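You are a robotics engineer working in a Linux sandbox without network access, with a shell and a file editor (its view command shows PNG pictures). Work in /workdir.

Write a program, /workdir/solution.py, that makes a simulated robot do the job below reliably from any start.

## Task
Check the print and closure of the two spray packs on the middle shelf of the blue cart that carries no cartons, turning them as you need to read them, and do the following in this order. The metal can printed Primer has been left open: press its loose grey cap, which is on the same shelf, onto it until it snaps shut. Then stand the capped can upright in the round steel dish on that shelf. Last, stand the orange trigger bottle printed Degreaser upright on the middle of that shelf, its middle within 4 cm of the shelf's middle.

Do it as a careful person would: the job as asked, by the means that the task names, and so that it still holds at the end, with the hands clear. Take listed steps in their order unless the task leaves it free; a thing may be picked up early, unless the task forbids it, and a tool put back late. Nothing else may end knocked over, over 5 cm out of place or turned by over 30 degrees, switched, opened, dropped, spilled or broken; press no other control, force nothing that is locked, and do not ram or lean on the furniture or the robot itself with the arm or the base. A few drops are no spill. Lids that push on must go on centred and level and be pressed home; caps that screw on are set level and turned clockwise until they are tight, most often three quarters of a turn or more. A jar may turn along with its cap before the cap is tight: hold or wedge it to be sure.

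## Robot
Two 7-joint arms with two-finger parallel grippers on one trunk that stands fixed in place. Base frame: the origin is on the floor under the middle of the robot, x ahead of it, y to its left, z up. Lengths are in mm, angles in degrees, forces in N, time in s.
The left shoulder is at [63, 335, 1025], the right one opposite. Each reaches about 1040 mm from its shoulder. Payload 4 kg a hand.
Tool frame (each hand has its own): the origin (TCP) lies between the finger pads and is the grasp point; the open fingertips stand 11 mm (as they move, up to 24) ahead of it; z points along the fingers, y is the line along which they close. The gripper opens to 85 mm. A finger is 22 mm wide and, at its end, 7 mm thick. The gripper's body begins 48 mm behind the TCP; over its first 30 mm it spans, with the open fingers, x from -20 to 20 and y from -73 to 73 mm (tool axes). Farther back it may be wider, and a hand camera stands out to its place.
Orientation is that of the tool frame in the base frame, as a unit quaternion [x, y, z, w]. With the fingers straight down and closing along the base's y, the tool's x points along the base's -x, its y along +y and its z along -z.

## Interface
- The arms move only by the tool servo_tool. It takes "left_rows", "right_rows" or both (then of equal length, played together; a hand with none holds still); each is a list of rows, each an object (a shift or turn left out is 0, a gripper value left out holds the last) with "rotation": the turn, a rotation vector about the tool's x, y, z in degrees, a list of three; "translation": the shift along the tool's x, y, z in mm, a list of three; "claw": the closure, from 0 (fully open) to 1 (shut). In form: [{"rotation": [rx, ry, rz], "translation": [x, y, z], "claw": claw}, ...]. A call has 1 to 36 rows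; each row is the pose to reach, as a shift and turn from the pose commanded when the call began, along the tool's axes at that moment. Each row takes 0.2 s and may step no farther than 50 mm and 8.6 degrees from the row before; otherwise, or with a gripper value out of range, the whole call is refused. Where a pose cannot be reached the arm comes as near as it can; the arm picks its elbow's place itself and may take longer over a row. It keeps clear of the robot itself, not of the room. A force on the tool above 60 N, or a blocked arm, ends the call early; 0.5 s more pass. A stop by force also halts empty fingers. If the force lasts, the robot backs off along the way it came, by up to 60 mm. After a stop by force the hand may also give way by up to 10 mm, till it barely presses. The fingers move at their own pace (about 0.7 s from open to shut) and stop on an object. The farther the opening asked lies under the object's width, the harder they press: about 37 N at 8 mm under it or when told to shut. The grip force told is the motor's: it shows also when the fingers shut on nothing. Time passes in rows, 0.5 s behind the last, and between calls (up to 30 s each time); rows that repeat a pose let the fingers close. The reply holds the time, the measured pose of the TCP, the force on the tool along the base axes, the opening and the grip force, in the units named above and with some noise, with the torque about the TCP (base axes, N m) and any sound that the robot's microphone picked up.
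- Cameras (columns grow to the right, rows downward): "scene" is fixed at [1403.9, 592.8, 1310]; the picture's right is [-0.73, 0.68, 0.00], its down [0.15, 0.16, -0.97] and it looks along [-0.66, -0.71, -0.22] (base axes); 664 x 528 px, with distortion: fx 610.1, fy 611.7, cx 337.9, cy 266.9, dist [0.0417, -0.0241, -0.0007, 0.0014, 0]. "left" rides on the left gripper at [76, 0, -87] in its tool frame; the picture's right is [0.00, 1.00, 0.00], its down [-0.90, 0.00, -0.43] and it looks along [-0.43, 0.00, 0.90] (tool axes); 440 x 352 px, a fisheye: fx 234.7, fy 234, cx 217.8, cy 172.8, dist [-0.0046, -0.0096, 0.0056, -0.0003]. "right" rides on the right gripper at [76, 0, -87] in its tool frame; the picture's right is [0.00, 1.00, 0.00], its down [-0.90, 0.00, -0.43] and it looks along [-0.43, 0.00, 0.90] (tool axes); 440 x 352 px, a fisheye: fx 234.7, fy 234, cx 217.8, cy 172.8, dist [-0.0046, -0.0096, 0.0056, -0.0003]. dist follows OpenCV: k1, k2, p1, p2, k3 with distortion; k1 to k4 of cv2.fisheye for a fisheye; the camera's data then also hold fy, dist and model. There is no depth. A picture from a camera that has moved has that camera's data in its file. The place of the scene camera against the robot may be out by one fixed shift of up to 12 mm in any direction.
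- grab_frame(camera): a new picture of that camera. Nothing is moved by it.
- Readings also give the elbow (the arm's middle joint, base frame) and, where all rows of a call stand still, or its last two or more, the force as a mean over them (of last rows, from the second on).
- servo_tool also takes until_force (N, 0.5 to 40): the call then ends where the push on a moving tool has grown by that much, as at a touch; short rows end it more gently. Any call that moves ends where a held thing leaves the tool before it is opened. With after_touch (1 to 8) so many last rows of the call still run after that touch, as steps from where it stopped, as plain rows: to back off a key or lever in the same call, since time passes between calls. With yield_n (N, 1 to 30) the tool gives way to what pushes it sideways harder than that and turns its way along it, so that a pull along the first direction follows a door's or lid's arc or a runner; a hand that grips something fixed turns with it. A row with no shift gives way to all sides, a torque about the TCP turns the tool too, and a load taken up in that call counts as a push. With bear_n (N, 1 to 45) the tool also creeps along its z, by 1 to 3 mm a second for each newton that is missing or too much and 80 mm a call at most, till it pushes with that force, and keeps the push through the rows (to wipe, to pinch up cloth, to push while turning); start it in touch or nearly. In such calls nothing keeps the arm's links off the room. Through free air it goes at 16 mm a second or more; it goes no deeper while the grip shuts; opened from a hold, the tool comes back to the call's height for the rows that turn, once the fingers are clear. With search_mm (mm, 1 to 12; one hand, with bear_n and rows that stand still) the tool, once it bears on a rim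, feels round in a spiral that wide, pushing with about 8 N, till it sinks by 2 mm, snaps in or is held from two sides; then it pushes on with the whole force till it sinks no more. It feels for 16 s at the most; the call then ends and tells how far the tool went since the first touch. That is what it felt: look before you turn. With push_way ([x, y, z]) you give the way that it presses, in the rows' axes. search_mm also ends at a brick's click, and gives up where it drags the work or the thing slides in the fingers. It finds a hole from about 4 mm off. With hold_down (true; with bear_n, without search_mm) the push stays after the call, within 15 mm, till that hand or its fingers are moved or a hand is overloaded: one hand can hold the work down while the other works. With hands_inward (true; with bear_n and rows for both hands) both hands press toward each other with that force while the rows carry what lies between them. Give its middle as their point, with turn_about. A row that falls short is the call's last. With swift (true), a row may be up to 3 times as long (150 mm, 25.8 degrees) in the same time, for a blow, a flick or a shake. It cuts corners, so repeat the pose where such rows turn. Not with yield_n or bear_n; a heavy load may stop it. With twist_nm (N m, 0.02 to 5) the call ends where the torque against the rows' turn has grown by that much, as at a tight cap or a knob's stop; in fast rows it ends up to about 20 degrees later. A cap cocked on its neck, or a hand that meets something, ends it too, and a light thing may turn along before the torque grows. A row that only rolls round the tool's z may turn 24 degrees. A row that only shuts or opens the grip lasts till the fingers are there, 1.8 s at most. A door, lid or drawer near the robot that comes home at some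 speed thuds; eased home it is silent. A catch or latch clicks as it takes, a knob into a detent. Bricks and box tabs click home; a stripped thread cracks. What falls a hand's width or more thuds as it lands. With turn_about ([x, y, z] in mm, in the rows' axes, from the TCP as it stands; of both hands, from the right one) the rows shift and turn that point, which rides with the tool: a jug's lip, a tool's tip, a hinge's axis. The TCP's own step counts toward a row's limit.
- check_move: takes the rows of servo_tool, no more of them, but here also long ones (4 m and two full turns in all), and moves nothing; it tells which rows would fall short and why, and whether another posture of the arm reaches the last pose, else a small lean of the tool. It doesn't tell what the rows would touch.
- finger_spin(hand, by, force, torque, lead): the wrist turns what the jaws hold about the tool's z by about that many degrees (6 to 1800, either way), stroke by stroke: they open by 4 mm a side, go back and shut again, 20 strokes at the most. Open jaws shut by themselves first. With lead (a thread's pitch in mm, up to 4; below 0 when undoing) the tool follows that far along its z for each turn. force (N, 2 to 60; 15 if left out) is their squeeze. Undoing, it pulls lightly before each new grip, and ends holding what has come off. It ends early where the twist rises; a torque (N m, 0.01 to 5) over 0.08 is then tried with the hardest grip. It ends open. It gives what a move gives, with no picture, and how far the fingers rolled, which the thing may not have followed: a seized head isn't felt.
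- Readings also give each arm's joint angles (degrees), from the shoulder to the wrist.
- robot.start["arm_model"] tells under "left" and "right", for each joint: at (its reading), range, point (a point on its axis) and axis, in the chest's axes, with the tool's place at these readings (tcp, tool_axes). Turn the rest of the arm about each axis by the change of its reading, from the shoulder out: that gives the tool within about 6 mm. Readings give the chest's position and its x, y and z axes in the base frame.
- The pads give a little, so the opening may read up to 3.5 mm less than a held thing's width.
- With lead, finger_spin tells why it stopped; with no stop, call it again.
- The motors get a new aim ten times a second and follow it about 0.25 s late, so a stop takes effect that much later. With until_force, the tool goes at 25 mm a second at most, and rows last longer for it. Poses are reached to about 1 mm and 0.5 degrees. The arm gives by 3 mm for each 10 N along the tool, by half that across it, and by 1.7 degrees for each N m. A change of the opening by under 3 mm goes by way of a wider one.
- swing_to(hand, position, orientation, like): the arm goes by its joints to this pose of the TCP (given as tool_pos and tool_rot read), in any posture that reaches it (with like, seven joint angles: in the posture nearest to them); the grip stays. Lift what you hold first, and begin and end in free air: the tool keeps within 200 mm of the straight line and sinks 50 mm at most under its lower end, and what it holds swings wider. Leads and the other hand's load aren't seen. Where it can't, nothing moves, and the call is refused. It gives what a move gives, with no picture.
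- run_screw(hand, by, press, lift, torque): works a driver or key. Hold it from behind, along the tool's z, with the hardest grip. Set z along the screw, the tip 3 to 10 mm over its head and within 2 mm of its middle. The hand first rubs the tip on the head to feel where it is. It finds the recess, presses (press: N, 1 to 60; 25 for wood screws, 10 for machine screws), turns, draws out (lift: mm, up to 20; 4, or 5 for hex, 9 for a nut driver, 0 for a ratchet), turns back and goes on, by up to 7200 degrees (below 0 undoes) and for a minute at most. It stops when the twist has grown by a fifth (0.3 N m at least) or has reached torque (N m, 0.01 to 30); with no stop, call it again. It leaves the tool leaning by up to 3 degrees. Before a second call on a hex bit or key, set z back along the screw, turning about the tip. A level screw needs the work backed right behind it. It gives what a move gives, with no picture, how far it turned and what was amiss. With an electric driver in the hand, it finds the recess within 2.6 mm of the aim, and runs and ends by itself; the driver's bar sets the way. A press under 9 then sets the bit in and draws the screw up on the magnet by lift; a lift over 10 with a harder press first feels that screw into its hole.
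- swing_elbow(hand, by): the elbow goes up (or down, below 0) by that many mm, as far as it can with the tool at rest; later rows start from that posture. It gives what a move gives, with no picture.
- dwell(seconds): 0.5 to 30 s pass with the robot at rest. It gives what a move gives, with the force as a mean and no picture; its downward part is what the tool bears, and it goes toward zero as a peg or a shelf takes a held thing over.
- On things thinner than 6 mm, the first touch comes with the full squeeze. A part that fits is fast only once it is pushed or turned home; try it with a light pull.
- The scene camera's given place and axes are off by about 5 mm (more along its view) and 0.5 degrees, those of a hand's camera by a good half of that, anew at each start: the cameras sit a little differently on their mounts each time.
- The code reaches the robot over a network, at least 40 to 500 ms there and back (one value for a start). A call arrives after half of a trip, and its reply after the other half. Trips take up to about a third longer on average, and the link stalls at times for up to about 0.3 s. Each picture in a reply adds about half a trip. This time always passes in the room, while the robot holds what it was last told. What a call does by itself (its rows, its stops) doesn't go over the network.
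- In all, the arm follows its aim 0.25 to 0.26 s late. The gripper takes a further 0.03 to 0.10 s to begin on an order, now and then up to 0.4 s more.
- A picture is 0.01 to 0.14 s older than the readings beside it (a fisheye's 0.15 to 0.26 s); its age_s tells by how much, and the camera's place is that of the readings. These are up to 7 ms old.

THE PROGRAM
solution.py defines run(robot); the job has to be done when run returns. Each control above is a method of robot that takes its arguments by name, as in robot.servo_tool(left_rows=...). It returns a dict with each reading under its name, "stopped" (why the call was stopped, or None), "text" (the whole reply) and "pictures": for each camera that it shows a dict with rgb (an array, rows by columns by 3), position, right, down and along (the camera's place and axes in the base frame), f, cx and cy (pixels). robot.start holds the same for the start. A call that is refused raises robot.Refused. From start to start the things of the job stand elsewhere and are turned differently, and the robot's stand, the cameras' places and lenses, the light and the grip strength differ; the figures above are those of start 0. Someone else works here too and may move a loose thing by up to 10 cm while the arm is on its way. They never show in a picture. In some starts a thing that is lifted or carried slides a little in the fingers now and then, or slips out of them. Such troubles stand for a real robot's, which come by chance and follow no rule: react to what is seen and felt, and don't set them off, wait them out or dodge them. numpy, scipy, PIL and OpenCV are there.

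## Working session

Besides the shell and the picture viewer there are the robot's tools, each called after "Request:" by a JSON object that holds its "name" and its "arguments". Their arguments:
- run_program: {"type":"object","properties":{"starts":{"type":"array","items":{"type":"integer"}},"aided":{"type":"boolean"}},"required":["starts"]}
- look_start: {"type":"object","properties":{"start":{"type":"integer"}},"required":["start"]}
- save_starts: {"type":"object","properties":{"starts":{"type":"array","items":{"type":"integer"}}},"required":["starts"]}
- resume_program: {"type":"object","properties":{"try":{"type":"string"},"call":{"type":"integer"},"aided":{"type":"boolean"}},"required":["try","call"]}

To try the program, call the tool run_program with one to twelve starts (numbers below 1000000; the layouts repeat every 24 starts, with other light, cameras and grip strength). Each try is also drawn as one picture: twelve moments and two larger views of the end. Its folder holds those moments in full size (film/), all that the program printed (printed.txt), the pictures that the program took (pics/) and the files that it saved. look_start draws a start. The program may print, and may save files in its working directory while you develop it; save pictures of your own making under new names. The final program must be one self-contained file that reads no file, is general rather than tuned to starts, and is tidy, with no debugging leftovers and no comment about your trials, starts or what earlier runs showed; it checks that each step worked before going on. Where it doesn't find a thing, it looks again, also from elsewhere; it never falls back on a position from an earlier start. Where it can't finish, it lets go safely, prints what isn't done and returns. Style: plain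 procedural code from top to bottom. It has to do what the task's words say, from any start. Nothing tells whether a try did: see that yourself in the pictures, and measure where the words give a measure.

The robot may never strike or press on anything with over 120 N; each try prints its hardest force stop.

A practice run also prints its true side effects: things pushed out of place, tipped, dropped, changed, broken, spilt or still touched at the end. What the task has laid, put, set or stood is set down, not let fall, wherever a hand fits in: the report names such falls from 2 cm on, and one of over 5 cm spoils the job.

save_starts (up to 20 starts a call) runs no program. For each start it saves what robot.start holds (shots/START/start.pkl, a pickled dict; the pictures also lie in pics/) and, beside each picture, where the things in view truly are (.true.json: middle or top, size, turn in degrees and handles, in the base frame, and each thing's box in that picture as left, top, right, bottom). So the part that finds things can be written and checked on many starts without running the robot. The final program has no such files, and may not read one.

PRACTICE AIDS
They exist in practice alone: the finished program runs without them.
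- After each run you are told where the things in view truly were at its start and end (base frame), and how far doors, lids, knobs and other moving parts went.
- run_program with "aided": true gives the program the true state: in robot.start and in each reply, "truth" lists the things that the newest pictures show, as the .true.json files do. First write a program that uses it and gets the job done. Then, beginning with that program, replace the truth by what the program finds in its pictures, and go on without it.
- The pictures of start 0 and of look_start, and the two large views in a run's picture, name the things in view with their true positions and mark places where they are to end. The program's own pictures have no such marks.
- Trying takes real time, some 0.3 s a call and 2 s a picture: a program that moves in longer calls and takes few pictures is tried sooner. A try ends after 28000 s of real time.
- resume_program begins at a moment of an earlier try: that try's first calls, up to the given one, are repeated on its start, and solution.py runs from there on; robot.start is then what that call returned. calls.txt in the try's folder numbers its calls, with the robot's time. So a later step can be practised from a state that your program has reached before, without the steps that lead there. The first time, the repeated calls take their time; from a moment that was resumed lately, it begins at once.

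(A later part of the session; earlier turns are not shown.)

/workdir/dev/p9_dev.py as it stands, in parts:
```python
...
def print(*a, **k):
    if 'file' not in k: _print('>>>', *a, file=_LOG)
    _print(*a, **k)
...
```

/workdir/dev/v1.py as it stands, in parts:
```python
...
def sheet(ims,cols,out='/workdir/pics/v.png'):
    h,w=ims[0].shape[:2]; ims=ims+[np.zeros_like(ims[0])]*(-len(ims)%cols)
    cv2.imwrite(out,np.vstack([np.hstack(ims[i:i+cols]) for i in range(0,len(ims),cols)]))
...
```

```bash
cd /workdir; cat > dev/lg.sh <<'E'
# usage: lg.sh RUN PATTERN N  : N lines after the first match
f=/workdir/runs/$1/log.txt
n=$(grep -n -m1 "$2" $f | cut -d: -f1)
sed -n "${n},$((n+$3))p" $f | cut -c1-${4:-200}
E
sh dev/lg.sh 012_start25 "Next: stand the bottle" 50; echo; echo ======; sh dev/lg.sh 012_start26 "Next: stand the bottle" 32
```

```text
>>> Next: stand the bottle on the middle of the shelf
      stance left bottle 910 [  4.6 140.3 885.   94.5] yaw 18 0.1s
      stance right bottle 910 [  4.6 140.3 885.   94.5] yaw 18 0.1s
      stance left bottle 0 [ -1.6  -5.1 885.   94.5] yaw 0 0.1s
      stance right bottle 0 [ -1.6  -5.1 885.   94.5] yaw 0 0.1s
63 t123 l close_in/travel [ -77.3  114.1 1041.6   17.9    4. ] F [ 0.4 -1.7 -0.1] o 85.0 0.1 q [ 12  55 -32  86 -41 -69  47]  
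   pic 23 call 64
      fit bottle [  8.9 143.9 885.   95.4] 0.56 err [-0.9 -1.8  0.   5.4]
65 t124 l close_in/set_opening [ -77.6  114.1 1041.6   17.7    4. ] F [ 0.4 -0.5  0. ] o 42.2 0.0 q [ 12  55 -32  86 -41 -69  47]  
66 t127 l pick_up/close_in [ -33.6  129.8 1038.9   17.9    4. ] F [-0.8 -0.6 -0.1] o 42.2 0.1 q [ 12  58 -30  78 -40 -62  50]  
   pic 24 call 67
      fit bottle [ 10.7 143.9 885.   98.1] 0.50 err [ 0.9 -1.7  0.   8.1]
68 t130 l pick_up/close_in [   9.   144.1 1037.3   17.9    4. ] F [-0.6 -0.3  0.1] o 42.2 0.0 q [ 11  62 -30  68 -40 -56  54]  
69 t131 l close_in/settle [   8.6  142.4 1034.8   17.9    4. ] F [0.6 0.3 0.1] o 42.2 0.1 q [ 11  62 -30  68 -40 -56  53]  
   pic 25 call 70
      fit bottle [  8.7 143.2 885.   92.7] 0.37 err [-1.1 -2.4  0.   2.7]
71 t133 l pick_up/close_in [   8.6  142.9 1035.2   17.9    3.9] F [-0.2  0.8  0.4] o 27.5 19.5 q [ 11  62 -30  68 -40 -56  53]  
      hold [   0.2    0.  -150.2   84.8] err [-2.4 -0.9  0.   2.7]
72 t134 l pick_up/lift [   9.   142.6 1055.6   17.8    4.1] F [-0.1  0.3 -4.9] o 27.5 20.2 q [ 11  61 -30  67 -42 -55  55]  
   pic 26 call 73
      inhand 0.34
      hold [   1.6   -0.  -151.4   83. ] err [1.1 0.6 1.2 0.8]
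   pic 27 call 74
      stance left bottle 0 [ -1.6  -5.1 885.   90.8] yaw 0 0.1s
75 t138 l put_down/travel [  -3.1   -6.7 1055.6    0.3    3.9] F [-0.8 -0.5 -6.5] o 27.5 20.1 q [ 15  61 -34  70 -30 -48  51]  
   pic 28 call 76
      inhand 0.37
      hold [   1.9   -0.  -150.5   83. ] err [ 1.3 -0.3  4.1  1.3]
77 t142 l centre_bottle/put_down [  -3.1   -6.3 1038.     0.2    3.8] F [ 0.  -0.7 -3.7] o 27.5 20.3 q [ 15  62 -33  70 -29 -49  49] stopped in row 10 (left hand): the force on the tool changed by as 
   pic 29 call 78
      inhand 0.40
      hold [   3.2   -0.  -151.7   84.8] err [2.5 0.1 2.3 3. ]
79 t143 l let_go/set_opening [  -3.1   -6.4 1037.7    0.2    3.8] F [-1.3 -0.3 -1.7] o 41.8 0.0 q [ 15  62 -33  70 -29 -49  49]  
80 t145 l put_down/let_go [  -3.3   -6.6 1035.3    0.3    3.8] F [-0.8  1.7  0.2] o 42.5 1.1 q [ 15  62 -33  70 -28 -50  49]  
81 t148 l put_down/let_go [ -87.5   -5.5 1041.7    0.2    3.8] F [-0.2  1.1 -0.6] o 42.5 0.2 q [ 14  55 -35  89 -28 -62  44]  
      TRUE bottle [-61.6   5.4 883. ] yaw 106.0 tilt 12.0
82 t151 l survey/travel [-331.8   -5.7 1046.7    0.2   25. ] F [-1.3 -0.7  0.1] o 42.5 0.4 q [ 14  27 -47 121 -65 -58  50]  
      TRUE bottle [-254.9  -18.5  876. ] yaw 74.0 tilt 35.0
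83 t153 l survey/set_opening [-331.2   -4.7 1046.3    0.2   25. ] F [-1.2 -0.4 -0.4] o 85.4 0.0 q [ 14  27 -46 121 -65 -57  50]  
      TRUE bottle [-259.3  -26.7  876. ] yaw 83.0 tilt 37.0
   pic 30 call 84
      cart [883.  -28.1   0.  -10.1] 0.56
      fit can [-101.6 -133.   899.     0. ] 0.58 err [-1.8 -1.7  0.   0. ]
      fit bottle [ 26.8   0.5 885.   13.8] 0.07 err [286.2  27.2   9.  -69.2]
      fit bottle [ 195.3 -165.   885.   175.2] 0.38 err [ 454.6 -138.3    9.    92.2]
      ^search 1.3s
      fit dish [ -97.5 -132.8  885.     0. ] 0.51 err [ 1.2 -1.7  0.   0. ]
85 t157 l survey/travel [-331.3  114.8 1047.9  -14.9   25.3] F [-0.6 -0.1 -0.5] o 85.4 0.0 q [-33  23 -58 131 -14 -30  31]  {'heard': 'thud'}
      TRUE bottle [-460.4    5.    18. ] yaw 79.0 tilt 48.0
      TRUE bottle [-420.3 -123.4  119. ] yaw 66.0 tilt 68.0
   pic 31 call 86

======
>>> Next: stand the bottle on the middle of the shelf
      stance left bottle 908 [ 10.8 146.9 885.   97.8] yaw 18 0.2s
      stance right bottle 908 [ 10.8 146.9 885.   97.8] yaw 18 0.2s
      stance left bottle 0 [  0.8  -0.9 885.   97.8] yaw 0 0.1s
      stance right bottle 0 [  0.8  -0.9 885.   97.8] yaw 0 0.1s
64 t147 r close_in/travel [ -73.7  116.5 1039.9   18.9    4. ] F [-0.9 -0.2  0.3] o 85.2 0.1 q [ 22  58 -17  72 -32 -45  38]  
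   pic 23 call 65
      fit bottle [ 10.6 147.8 885.   94.2] 0.55 err [1.  1.2 0.  4.2]
66 t149 r close_in/set_opening [ -74.1  116.7 1040.3   18.9    4. ] F [0.6 0.2 0.1] o 41.9 0.0 q [ 22  58 -17  72 -32 -45  38]  
67 t152 r pick_up/close_in [ -32.9  133.1 1038.2   18.9    4. ] F [ 0.2  0.5 -0.8] o 41.9 0.2 q [ 22  63 -16  60 -35 -38  43]  
   pic 24 call 68
      fit bottle [ 11.6 148.2 885.   94.5] 0.46 err [1.9 1.6 0.  4.5]
69 t156 r pick_up/close_in [   7.8  147.8 1035.4   18.9    4. ] F [-0.1  0.3  0.2] o 41.9 0.1 q [ 23  69 -14  45 -41 -30  50]  
   pic 25 call 70
      fit bottle [  9.8 147.3 885.   93.6] 0.37 err [0.1 0.7 0.  3.6]
71 t158 r pick_up/close_in [   8.   147.3 1036.2   18.8    4. ] F [ 0.  -1.1  1. ] o 27.6 28.6 q [ 23  69 -14  45 -41 -30  50]  
      hold [   1.7   -0.  -151.2   84.8] err [0.1 0.3 1.  3.6]
72 t160 r pick_up/lift [   8.   147.9 1036.4   19.     5. ] F [ 0.3  0.1 -3.5] o 27.6 28.5 q [ 23  69 -14  44 -44 -29  52]  
>>> Trouble: a move ended early: out of reach
73 t162 r recover/lift [  10.1  147.4 1036.9   18.9    6.2] F [ 0.7  0.  -4.1] o 27.6 28.6 q [ 23  68 -13  43 -48 -27  55] stopped in row 4 (right hand): the arm was blocked; the commanded pose is now
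74 t164 r <module>/recover [  10.2  146.3 1036.6   18.8    6.2] F [ 0.   0.2 -0.4] o 27.6 28.5 q [ 23  68 -13  44 -48 -27  55] stopped in row 4 (right hand): the force on the tool changed by as much a
75 t165 r let_go/set_opening [   9.3  147.2 1036.9   18.8    6.2] F [-1.1 -0.8  0.2] o 42.1 0.1 q [ 23  68 -13  44 -48 -27  55]  {'stops so far': 1}
76 t167 r recover/let_go [   9.5  146.9 1034.4   18.9    6.2] F [-0.8  0.3  0.3] o 42.1 0.0 q [ 23  68 -13  44 -47 -27  54]  {'stops so far': 1}
77 t170 r recover/let_go [ -70.6  119.8 1045.2   18.9    6.2] F [-0.2 -0.1  0.7] o 42.1 0.0 q [ 22  57 -15  70 -36 -40  40]  {'stops so far': 1}
78 t173 r survey/travel [-328.5   -6.9 1044.3    1.2   24.8] F [ 0.4 -0.2 -0.3] o 42.1 0.1 q [ 34  29 -21 108 -82 -60  52]  {'stops so far': 1}
79 t175 r survey/set_opening [-328.3   -6.9 1044.2    1.2   24.8] F [-0.1  0.2  0.1] o 84.7 0.0 q [ 34  29 -21 108 -82 -60  52]  {'stops so far': 1}
   pic 26 call 80
      cart [ 935.6 -115.     0.    -9.5] 0.59
      fit can [ -94.8 -129.4  899.    -6.2] 0.59 err [1.9 1.4 0.  0. ]
      fit bottle [ 12.9 147.2 885.   95.1] 0.64 err [3.5 2.7 0.  3.1]
      fit dish [ -95.6 -129.7  885.     0. ] 0.63 err [3.3 0.5 0.  0. ]
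>>> Next: stand the bottle on the middle of the shelf
      stance left bottle 908 [ 12.9 147.2 885.   95.1] yaw 18 0.2s
```

```bash
cd /workdir; sleep 1; cut -c1-200 runs/012_start42/log.txt | head -12; echo =====;  sh dev/lg.sh 012_start31 "Next: stand the bottle" 42; echo ======; sh dev/lg.sh 012_start30 "Next: stand the bottle" 75
```

```text
      TRUE cap [649. 200. 885.] yaw 0.0 tilt 0.0
      TRUE can [636.  83. 885.] yaw 0.0 tilt 0.0
      TRUE dish [664. -53. 885.] yaw 0.0 tilt 0.0
      TRUE bottle [819.  200.7 885. ] yaw 90.0 tilt 0.0
1 t10 r use_hand/swing [-433.4 -161.1 1339.6   59.2   -5.2] F [ 0.  -0.1 -0.1] o 85.3 0.0 q [ 77 -31  13 134 -38 -26  44]  
2 t16 r use_hand/swing [-381.5 -826.5 1340.   -49.8   -5.2] F [ 0.5 -0.4  0.2] o 85.3 0.1 q [-26 -31  16 134 -41 -29  48]  
3 t23 l use_hand/swing [-371.5   19.7 1340.3  -18.    -5.1] F [ 0.3 -0.2 -0.6] o 85.4 0.0 q [ 55 -31  13 134 -38 -26  43]  
4 t28 l use_hand/swing [-332.8    7.5 1045.1   -0.2   25. ] F [-0.9  0.2  0. ] o 85.4 0.0 q [ -8  16 -70 142 -65 -60  39]  
>>> Trouble: there is no free way
>>> Trouble: there is no free way
>>> Trouble: there is no free way
>>> Trouble: there is no free way
=====
>>> Next: stand the bottle on the middle of the shelf
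      stance left bottle 900 [  7.7 145.2 885.   89.1] yaw 12 0.2s
      stance right bottle 900 [  7.7 145.2 885.   89.1] yaw 12 0.2s
      stance left bottle 0 [ -2.1  -0.2 885.   89.1] yaw 0 0.1s
      stance right bottle 0 [ -2.1  -0.2 885.   89.1] yaw 0 0.1s
67 t135 r close_in/travel [ -79.   126.1 1040.9   12.3    4.1] F [0.6 0.4 0.3] o 85.2 0.0 q [ 40  54 -13  79 -54 -61  44]  
   pic 23 call 68
      fit bottle [  7.5 146.5 885.   90. ] 0.59 err [-2.1 -0.1  0.   0. ]
69 t136 r close_in/set_opening [ -79.3  126.1 1041.3   12.4    4.1] F [0.  0.  0.1] o 42.4 0.0 q [ 40  54 -13  79 -54 -61  44]  
70 t139 r pick_up/close_in [ -37.4  137.  1038.6   12.4    4.1] F [-0.1 -0.1  0.1] o 42.4 0.0 q [ 38  58 -12  71 -54 -56  47]  
   pic 24 call 71
      fit bottle [ 11.  147.4 885.   93.6] 0.50 err [1.4 0.8 0.  3.6]
72 t142 r pick_up/close_in [   7.   146.2 1036.2   12.4    4.1] F [-0.9 -0.7  0. ] o 42.4 0.1 q [ 36  62 -11  61 -55 -51  52]  
73 t143 r close_in/settle [   7.7  147.7 1034.2   12.4    4.1] F [-0.5  0.1 -0.4] o 42.4 0.1 q [ 36  62 -11  60 -55 -51  52]  
   pic 25 call 74
      fit bottle [  8.4 146.1 885.   91.8] 0.40 err [-1.3 -0.6  0.   1.8]
75 t144 r pick_up/close_in [   8.2  146.9 1034.9   12.4    3.6] F [-0.5  0.1  1.2] o 28.0 34.9 q [ 36  62 -11  60 -54 -51  50]  
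      hold [   0.    -0.  -149.9   89.4] err [-1.3 -0.7  0.   1.8]
76 t146 r pick_up/lift [   8.   147.2 1057.    12.4    3.8] F [ 0.7 -0.2 -4.8] o 28.0 35.5 q [ 36  61 -11  60 -56 -50  53]  
   pic 26 call 77
      inhand 0.37
      hold [  -0.9   -0.  -150.5   88.5] err [-0.5 -0.2  2.5  1. ]
   pic 27 call 78
      stance right bottle 0 [ -2.1  -0.2 885.   91. ] yaw 0 0.1s
79 t151 r put_down/travel [  -0.8    0.2 1058.5    0.     3.9] F [ 0.3 -0.7  0.4] o 0.0 26.8 q [ 32  52 -10  80 -58 -61  44] stopped in row 12 (right hand): the held thing left the tool; the commanded
>>> Trouble: a move ended early: stopped in row 12 (right hand): the held thing left the tool; the commanded pose is now the measured one
80 t153 r let_go/set_opening [  -0.9    0.1 1056.9    0.     3.9] F [-0.3  0.1 -0.4] o 42.2 0.1 q [ 32  52 -10  80 -58 -61  44]  
81 t154 r recover/let_go [  -0.7    0.1 1035.1    0.1    4. ] F [ 0.2 -0.7 -0.2] o 42.2 0.1 q [ 32  54  -9  80 -57 -62  42]  
82 t157 r recover/let_go [ -86.2   -0.3 1041.2    0.1    3.9] F [0.8 0.2 0.7] o 42.2 0.1 q [ 38  49 -10  93 -60 -71  37]  
83 t160 r survey/travel [-332.    -1.8 1045.4    0.2   24.9] F [ 0.8 -0.7  0.2] o 42.2 0.1 q [ 50  31 -27 106 -94 -78  48]  
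84 t162 r survey/set_opening [-332.2   -1.7 1045.1    0.4   24.9] F [ 0.8 -0.1 -0.4] o 85.3 0.0 q [ 50  31 -27 106 -94 -78  48]  
   pic 28 call 85
      cart [811.9 -40.6   0.   -9.7] 0.60
      fit can [-104.1 -125.5  899.    -6.3] 0.54 err [-5.   3.6  0.   0. ]
      fit bottle [-21.4 160.  906.5 185.5] 0.05 err [-178.5  151.7   24.5  108.5]
      fit bottle [ 237.5 -178.4  885.   184.5] 0.37 err [  80.5 -186.7    3.   107.5]
      ^search 1.0s
      fit dish [ -99.2 -129.6  885.     0. ] 0.53 err [-0.5  1.6  0.   0. ]
86 t165 r survey/travel [-332.3  117.5 1046.7  -14.8   25. ] F [0.2 0.1 0.8] o 85.3 0.2 q [  62   52  -22   63 -101  -96   64]  
   pic 29 call 87
      cart [812.5 -41.9   0.   -9.7] 0.59
      fit bottle [  7.1 147.  906.5  91. ] 0.00 err [-150.   138.7   24.5   14. ]
      fit bottle [ 292.2 -135.6  885.   302.4] 0.44 err [ 135.1 -144.     3.  -134.6]
======
>>> Next: stand the bottle on the middle of the shelf
      stance left bottle 897 [  5.6 146.4 885.   90. ] yaw 12 0.2s
      stance right bottle 1466 [  5.6 146.4 885.   90. ] yaw 36 0.2s
      stance left bottle 0 [ -2.6   0.6 885.   90. ] yaw 0 0.1s
      stance right bottle 0 [ -2.6   0.6 885.   90. ] yaw 0 0.1s
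70 t136 l close_in/travel [ -80.3  126.6 1043.1   13.     4. ] F [ 0.  -0.8  0.6] o 84.7 0.0 q [  0  57 -35  85 -28 -58  46]  
   pic 25 call 71
      fit bottle [  6.8 147.5 885.   92.1] 0.56 err [-3.   1.9  0.   2.1]
72 t138 l close_in/set_opening [ -80.5  126.4 1043.2   12.9    4. ] F [-0.5 -0.1 -0.4] o 42.3 0.1 q [  0  57 -35  85 -28 -58  46]  
73 t141 l pick_up/close_in [ -37.1  138.6 1039.7   13.     3.9] F [-0.3  0.   0.2] o 42.3 0.1 q [  1  60 -34  75 -28 -52  48]  
74 t142 l close_in/settle [ -36.7  137.2 1037.8   12.5    4.3] F [ 0.1 -0.3  0.5] o 42.3 0.1 q [  1  60 -34  75 -28 -51  48]  
   pic 26 call 75
      fit bottle [  5.7 146.7 885.   90.3] 0.50 err [-4.1  1.1  0.   0.3]
76 t145 l pick_up/close_in [   2.3  145.9 1033.1   12.4    4.3] F [ 0.   0.  -0.6] o 42.3 0.1 q [  2  64 -33  65 -28 -45  51]  
77 t146 l close_in/settle [   3.6  145.9 1034.6   12.9    3.6] F [ 0.8 -0.3  0.6] o 42.3 0.0 q [  2  65 -33  64 -28 -46  50]  
   pic 27 call 78
      fit bottle [  6.7 146.9 885.   91.5] 0.42 err [-3.1  1.2  0.   1.5]
79 t148 l pick_up/close_in [   3.5  145.5 1035.5   12.9    3.5] F [ 0.1 -1.4  0.5] o 28.0 28.1 q [  2  65 -33  64 -28 -46  50]  
      hold [   3.5    0.  -150.5   88.6] err [-2.8 -0.3  0.   1.5]
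80 t149 l pick_up/lift [   3.3  145.7 1057.5   12.9    4. ] F [-0.2 -0.6 -5.5] o 28.0 27.2 q [  3  62 -33  64 -31 -44  53]  
   pic 28 call 81
      inhand 0.36
      hold [   3.9    0.  -151.7   87.7] err [-2.7 -0.1 -0.2  0.6]
   pic 29 call 82
      stance left bottle 0 [ -2.6   0.6 885.   90.6] yaw 0 0.1s
83 t154 l put_down/travel [  -4.7    0.8 1057.9    0.9    4. ] F [ 0.6  0.4 -5.2] o 28.0 27.9 q [  9  63 -36  64 -27 -41  53]  
   pic 30 call 84
      inhand 0.35
      hold [   2.7    0.  -149.4   87.7] err [-3.2  0.7  1.5  0.6]
85 t156 l centre_bottle/put_down [  -4.7    0.2 1050.5    0.9    3.8] F [ 0.2  0.4 -0.4] o 28.0 0.0 q [  9  64 -35  64 -26 -42  52] stopped in row 6 (left hand): the force on the tool changed by as mu
   pic 31 call 86
      inhand 0.29
      hold [  12.1   -0.  -154.2   70.6] err [-14.6  -0.4  12.3 -13.5]
>>> Trouble: the bottle did not come to stand where it should
87 t159 l recover/lift [  -5.3    0.3 1060.9    0.9    4. ] F [-0.1  0.6 -5.3] o 26.9 27.8 q [  9  63 -35  64 -27 -41  52]  
   pic 32 call 88
      inhand 0.33
      hold [  21.6    0.  -165.2   76.9] err [ -6.5  -0.2   0.7 -12.2]
89 t162 l recover/lift [  -5.1   -0.4 1070.8    0.9    4. ] F [ 0.8  0.3 -4.6] o 26.9 27.5 q [ 10  62 -35  64 -29 -40  53]  
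   pic 33 call 90
      inhand 0.38
      hold [  30.2    0.  -164.7   91.3] err [ 2.3 -0.7  1.1  2.2]
      stance left bottle 0 [  6.7 146.9 885.   91.5] yaw 0 0.1s
91 t166 l put_down/travel [ -23.7  145.4 1070.1    0.9    4. ] F [-0.4  0.2 -5.2] o 26.5 27.9 q [ -8  59 -40  74 -12 -37  42]  
   pic 34 call 92
      inhand 0.38
      hold [  30.8    0.  -164.4   90.4] err [ 4.  -0.7  1.7  1.3]
93 t170 l recover/put_down [ -24.5  145.5 1050.4    0.9    3.8] F [-0.4  0.1 -2.5] o 26.5 27.8 q [ -8  61 -40  75  -9 -39  41] stopped in row 11 (left hand): the force on the tool changed by as much a
   pic 35 call 94
      inhand 0.45
      hold [  30.6    0.  -164.1   90.4] err [ 2.9 -0.7  2.3  1.3]
95 t172 l let_go/set_opening [ -24.6  145.3 1049.1    0.9    4. ] F [ 0.3 -0.7 -0.2] o 42.0 0.1 q [ -8  61 -40  75  -9 -39  41]  
96 t174 l put_down/let_go [ -24.6  145.  1035.2    0.7    3.9] F [ 0.1 -0.2 -0.1] o 42.0 0.0 q [ -8  62 -40  75  -8 -40  40]  
97 t177 l put_down/let_go [-109.7  144.7 1040.8    0.9    4. ] F [-0.5  0.   0.2] o 42.0 0.0 q [-13  55 -42  95  -7 -52  37]  
98 t180 l survey/travel [-333.4   -2.8 1045.2    0.7   24.9] F [-0.1 -0.4 -0.6] o 42.0 0.0 q [  2  28 -47 120 -57 -51  50]  
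99 t182 l survey/set_opening [-333.2   -2.5 1045.2    0.7   25.1] F [0.6 0.4 0.3] o 85.3 0.1 q [  2  28 -47 120 -57 -51  50]  
   pic 36 call 100
      cart [932.5  24.4   0.   -9.3] 0.57
      fit can [-103.  -126.   899.     0.1] 0.59 err [-3.   3.3  0.   0. ]
      fit bottle [-11.8 146.3 885.   82.2] 0.55 err [-4.9  0.5  0.   2.2]
      fit bottle [-11.7 146.3 885.   82.5] 0.55 err [-4.8  0.5  0.   2.5]
      ^search 1.4s
      fit dish [ -99.5 -127.6  885.     0. ] 0.57 err [-0.8  3.5  0.   0. ]
>>> Next: stand the bottle on the middle of the shelf
      stance left bottle 905 [-11.7 146.3 885.   82.5] yaw 6 0.1s
      stance right bottle 1090 [-11.7 146.3 885.   82.5] yaw 48 0.1s
      stance left bottle 0 [ -2.5  -0.  885.   82.5] yaw 0 0.1s
      stance right bottle 0 [ -2.5  -0.  885.   82.5] yaw 0 0.1s
101 t188 l close_in/travel [ -98.5  138.  1039.8    6.6    4.1] F [-0.8 -0.2  0.8] o 85.3 0.2 q [ -7  55 -38  92 -17 -55  40]  
   pic 37 call 102
      fit bottle [-10.4 147.9 885.   82.2] 0.59 err [-3.5  2.   0.   2.2]
103 t190 l close_in/set_opening [ -98.8  137.9 1040.2    6.6    4.1] F [ 0.   0.5 -0.6] o 41.6 0.0 q [ -7  55 -38  92 -17 -55  40]  
104 t193 l pick_up/close_in [ -55.5  143.1 1038.     6.6    4.1] F [ 0.1 -0.1 -0.5] o 41.6 0.1 q [ -5  59 -36  82 -17 -49  42]  
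   pic 38 call 105
      fit bottle [-10.2 147.  885.   84.9] 0.48 err [-3.3  1.1  0.   4.9]
106 t196 l pick_up/close_in [ -12.1  146.8 1034.5    6.6    4.1] F [ 0.1  0.3 -0.1] o 41.6 0.0 q [ -3  63 -36  71 -18 -43  44]  
```

```bash
cd /workdir; cat dev/v1.py; cat dev/data.py | head -70; ls runs/012_start25 runs/012_start25/film; sh dev/lg.sh 012_start33 "Next: stand the bottle" 28
```

```text
import pickle,sys,cv2,numpy as np
def sheet(ims,cols,out='/workdir/pics/v.png'):
    h,w=ims[0].shape[:2]; ims=ims+[np.zeros_like(ims[0])]*(-len(ims)%cols)
    cv2.imwrite(out,np.vstack([np.hstack(ims[i:i+cols]) for i in range(0,len(ims),cols)]))
if __name__=='__main__':
    sh=pickle.load(open(sys.argv[1]+'/shots.pkl','rb')); ims=[]
    for k,g in enumerate(sh):
        for c,p in g['pictures'].items():
            im=p['rgb'][...,::-1].copy(); cv2.putText(im,str(k),(3,15),0,.5,(0,255,255)); ims.append(im)
    sheet(ims[:20],4); print(len(ims), {k:v for k,v in p.items() if k!='rgb'}, g['truth'])
import lib,pickle,glob,time,sys,os
np.set_printoptions(suppress=True,linewidth=220,precision=1)
OPEN={3:65,6:65,7:65,8:65,9:65,13:64,14:64,17:41,18:28,19:28,20:28,21:42}
def handview(p,e,o):
    P,R=lib.tool_of(p); v=make_view(p,R@e); v['tool']=(P,R)
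    for b in hand_boxes(o)[:5]: cover(v,np.minimum(box_points(b,20),[12,999,999])@R.T+P)
    return v
def truths(g):
    T={t['name']:t for t in g['truth']}; out={}
    f=lambda t:np.array([*t['centre'][:2],t['foot_top_z'][0],0.])
    if 'lid' in T: out['cap']=f(T['lid'])
    if 'spray can' in T and T['spray can']['tilt']<3: out['can']=f(T['spray can'])
    if 'dish' in T: out['dish']=np.array([*T['dish']['top'][:2],885,0.])
    if 'degreaser bottle' in T and T['degreaser bottle']['tilt']<3:
        b=f(T['degreaser bottle']); b[3]=T['degreaser bottle']['yaw']+180; b[:2]-=8.3*np.array([np.cos(np.radians(b[3])),np.sin(np.radians(b[3]))]); out['bottle']=b
    return out
def runs():
    for i in (2,3,4,5,7,8,9,10,13,15,17,18):
        sh=pickle.load(open(f'../runs/010_start{i}/shots.pkl','rb')); h=list(sh[0]['pictures'])[0]; p=sh[0]['pictures'][h]
        f=f'/tmp/shift{i}.npy'
        if not os.path.exists(f): np.save(f,camera_shift(make_view(p),*lib.tool_of(p))[0])
        e=np.load(f); K={}; V=[]
        for k,g in enumerate(sh[:23]):
            K=dict(K); K.update(truths(g)); V.append((handview(g['pictures'][h],e,OPEN.get(k,85)),K))
        yield i,V
def draw(im,view,name,place,col=(0,255,0),S=1):
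    global edge_match
    keep=edge_match
    def spy(view,ends,tone,reach):
        for a,b in project(view,ends)[0]: cv2.line(im,tuple(((a+.5)*S*8-4).astype(int)),tuple(((b+.5)*S*8-4).astype(int)),col,1,cv2.LINE_AA,3)
    edge_match=spy; outline_match(view,name,place[None],0); edge_match=keep
def sheet(ims,cols,out='/workdir/pics/v.png'):
    ims=ims+[np.zeros_like(ims[0])]*(-len(ims)%cols)
    cv2.imwrite(out,np.vstack([np.hstack(ims[i:i+cols]) for i in range(0,len(ims),cols)]))
runs/012_start25:
calls.txt
film
film.png
log.txt
pics
printed.txt
shots.pkl
solution.py

runs/012_start25/film:
00_0s.png
01_22s.png
02_45s.png
03_58s.png
04_70s.png
05_87s.png
06_102s.png
07_127s.png
08_142s.png
09_161s.png
10_192s.png
11_213s.png
>>> Next: stand the bottle on the middle of the shelf
      stance left bottle 901 [  9.3 149.1 885.   89.7] yaw 12 0.1s
      stance right bottle 901 [  9.3 149.1 885.   89.7] yaw 12 0.1s
      stance left bottle 0 [ -1.2   2.6 885.   89.7] yaw 0 0.1s
      stance right bottle 0 [ -1.2   2.6 885.   89.7] yaw 0 0.1s
68 t139 r close_in/travel [ -77.5  130.7 1039.8   13.1    4.2] F [ 0.  -0.4 -1.1] o 85.1 0.1 q [ 44  59 -10  67 -59 -57  50]  
   pic 23 call 69
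      fit bottle [  8.5 149.  885.   85.2] 0.57 err [-1.3  3.3  0.  -4.8]
70 t141 r close_in/set_opening [ -77.7  130.7 1040.6   13.1    4.1] F [ 0.5 -0.2 -0.6] o 42.1 0.1 q [ 44  59 -10  67 -59 -57  50]  
71 t143 r pick_up/close_in [ -36.3  139.2 1038.4   13.1    4.1] F [ 0.2 -0.5 -0.1] o 42.1 0.1 q [ 42  63  -9  58 -60 -52  54]  
   pic 24 call 72
      fit bottle [ 10.7 148.4 885.   93. ] 0.51 err [0.9 2.8 0.  3. ]
73 t146 r pick_up/close_in [   7.4  147.3 1034.7   13.1    4.1] F [ 0.2 -0.1 -0.4] o 42.1 0.0 q [ 40  68  -9  47 -63 -47  61]  
   pic 25 call 74
      fit bottle [ 10.1 147.4 885.   93.3] 0.41 err [0.3 1.8 0.  3.3]
75 t148 r pick_up/close_in [   7.5  147.1 1035.4   13.1    4.1] F [ 0.5 -0.9  1. ] o 28.0 21.8 q [ 40  68  -9  47 -63 -47  61]  
      hold [   2.6   -0.  -150.4   90.2] err [0.5 0.1 1.  3.3]
76 t149 r pick_up/lift [   7.9  147.9 1036.    13.1    5.2] F [ 0.1  0.4 -5.7] o 28.0 22.3 q [ 40  68 -10  46 -65 -47  64]  
>>> Trouble: a move ended early: out of reach
77 t151 r recover/lift [   8.5  148.9 1036.2   13.     6. ] F [ 0.2 -0.2 -3.6] o 28.0 22.1 q [ 40  68 -10  45 -66 -46  66] stopped in row 4 (right hand): the arm was blocked; the commanded pose is now
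78 t152 r <module>/recover [   9.   148.2 1036.1   13.1    6. ] F [ 0.3 -0.3 -0.6] o 28.0 22.2 q [ 40  68 -10  45 -66 -46  65] stopped in row 4 (right hand): the force on the tool changed by as much a
79 t154 r let_go/set_opening [   8.4  148.4 1036.3   13.2    6. ] F [ 0.  -1.3 -0.3] o 42.2 0.1 q [ 40  68 -10  45 -66 -46  65]  {'stops so far': 1}
80 t154 r recover/let_go [   8.2  148.8 1034.7   13.     6. ] F [ 0.5 -0.5  0.6] o 42.2 0.0 q [ 40  68 -10  45 -66 -46  65]  {'stops so far': 1}
81 t157 r recover/let_go [ -73.8  130.1 1043.3   13.1    6. ] F [ 1.2 -0.6  0. ] o 42.2 0.1 q [ 44  58 -10  66 -62 -55  53]  {'stops so far': 1}
82 t161 r survey/travel [-333.3   -2.  1045.     0.9   25. ] F [-0.4  0.3 -0.6] o 42.2 0.1 q [ 56  35 -22  97 -96 -77  53]  {'stops so far': 1}
83 t162 r survey/set_opening [-333.2   -2.  1044.8    0.9   25. ] F [ 1.   0.3 -0.3] o 85.2 0.0 q [ 56  35 -22  97 -96 -77  53]  {'stops so far': 1}
   pic 26 call 84
      cart [824.2  12.    0.   -9.1] 0.57
      fit can [ -97.8 -124.4  899.    -5.8] 0.60 err [-0.5  3.4  0.   0. ]
```

```bash
cd /workdir; cat > dev/sv.py <<'E'
# python3 sv.py RUN COLS SCALE idx... (or RUN:idx) -> pics/v.png
import pickle,sys,cv2,numpy as np
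from v1 import sheet
run,cols,S=sys.argv[1],int(sys.argv[2]),float(sys.argv[3]); ims=[]; C={}
for a in sys.argv[4:]:
    r,k=(a.split(':') if ':' in a else (run,a))
    if r not in C: C[r]=pickle.load(open(f'/workdir/runs/{r}/shots.pkl','rb'))
    g=C[r][int(k)]; p=list(g['pictures'].values())[0]
    im=cv2.resize(p['rgb'][...,::-1].copy(),None,fx=S,fy=S,interpolation=cv2.INTER_CUBIC); cv2.putText(im,r[-7:]+' '+k,(3,15),0,.5,(0,255,255)); ims.append(im)
    if g['truth']: print(a,[(t['name'][:9],t['centre'],t.get('tilt'),t.get('yaw'),t.get('foot_top_z')) for t in g['truth'] if t['name'] in ('degreaser bottle',)])
sheet(ims,cols)
E
cd dev; python3 sv.py 012_start25 3 1.2 25 28 29 012_start30:30 012_start30:31 012_start30:33
```

```text
25 [('degreaser', [920.0, 126.0, 997.0], 0, -90.0, [885.0, 1110.0])]
28 [('degreaser', [884.0, -22.0, 1016.0], 4, -108.0, [901.0, 1130.0])]
29 [('degreaser', [884.0, -22.0, 998.0], 4, -108.0, [884.0, 1113.0])]
012_start30:30 [('degreaser', [938.0, 32.0, 1020.0], 1, -102.0, [907.0, 1133.0])]
012_start30:31 [('degreaser', [959.0, 29.0, 998.0], 3, -105.0, [884.0, 1112.0])]
012_start30:33 [('degreaser', [959.0, 29.0, 1019.0], 4, -100.0, [905.0, 1133.0])]
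```

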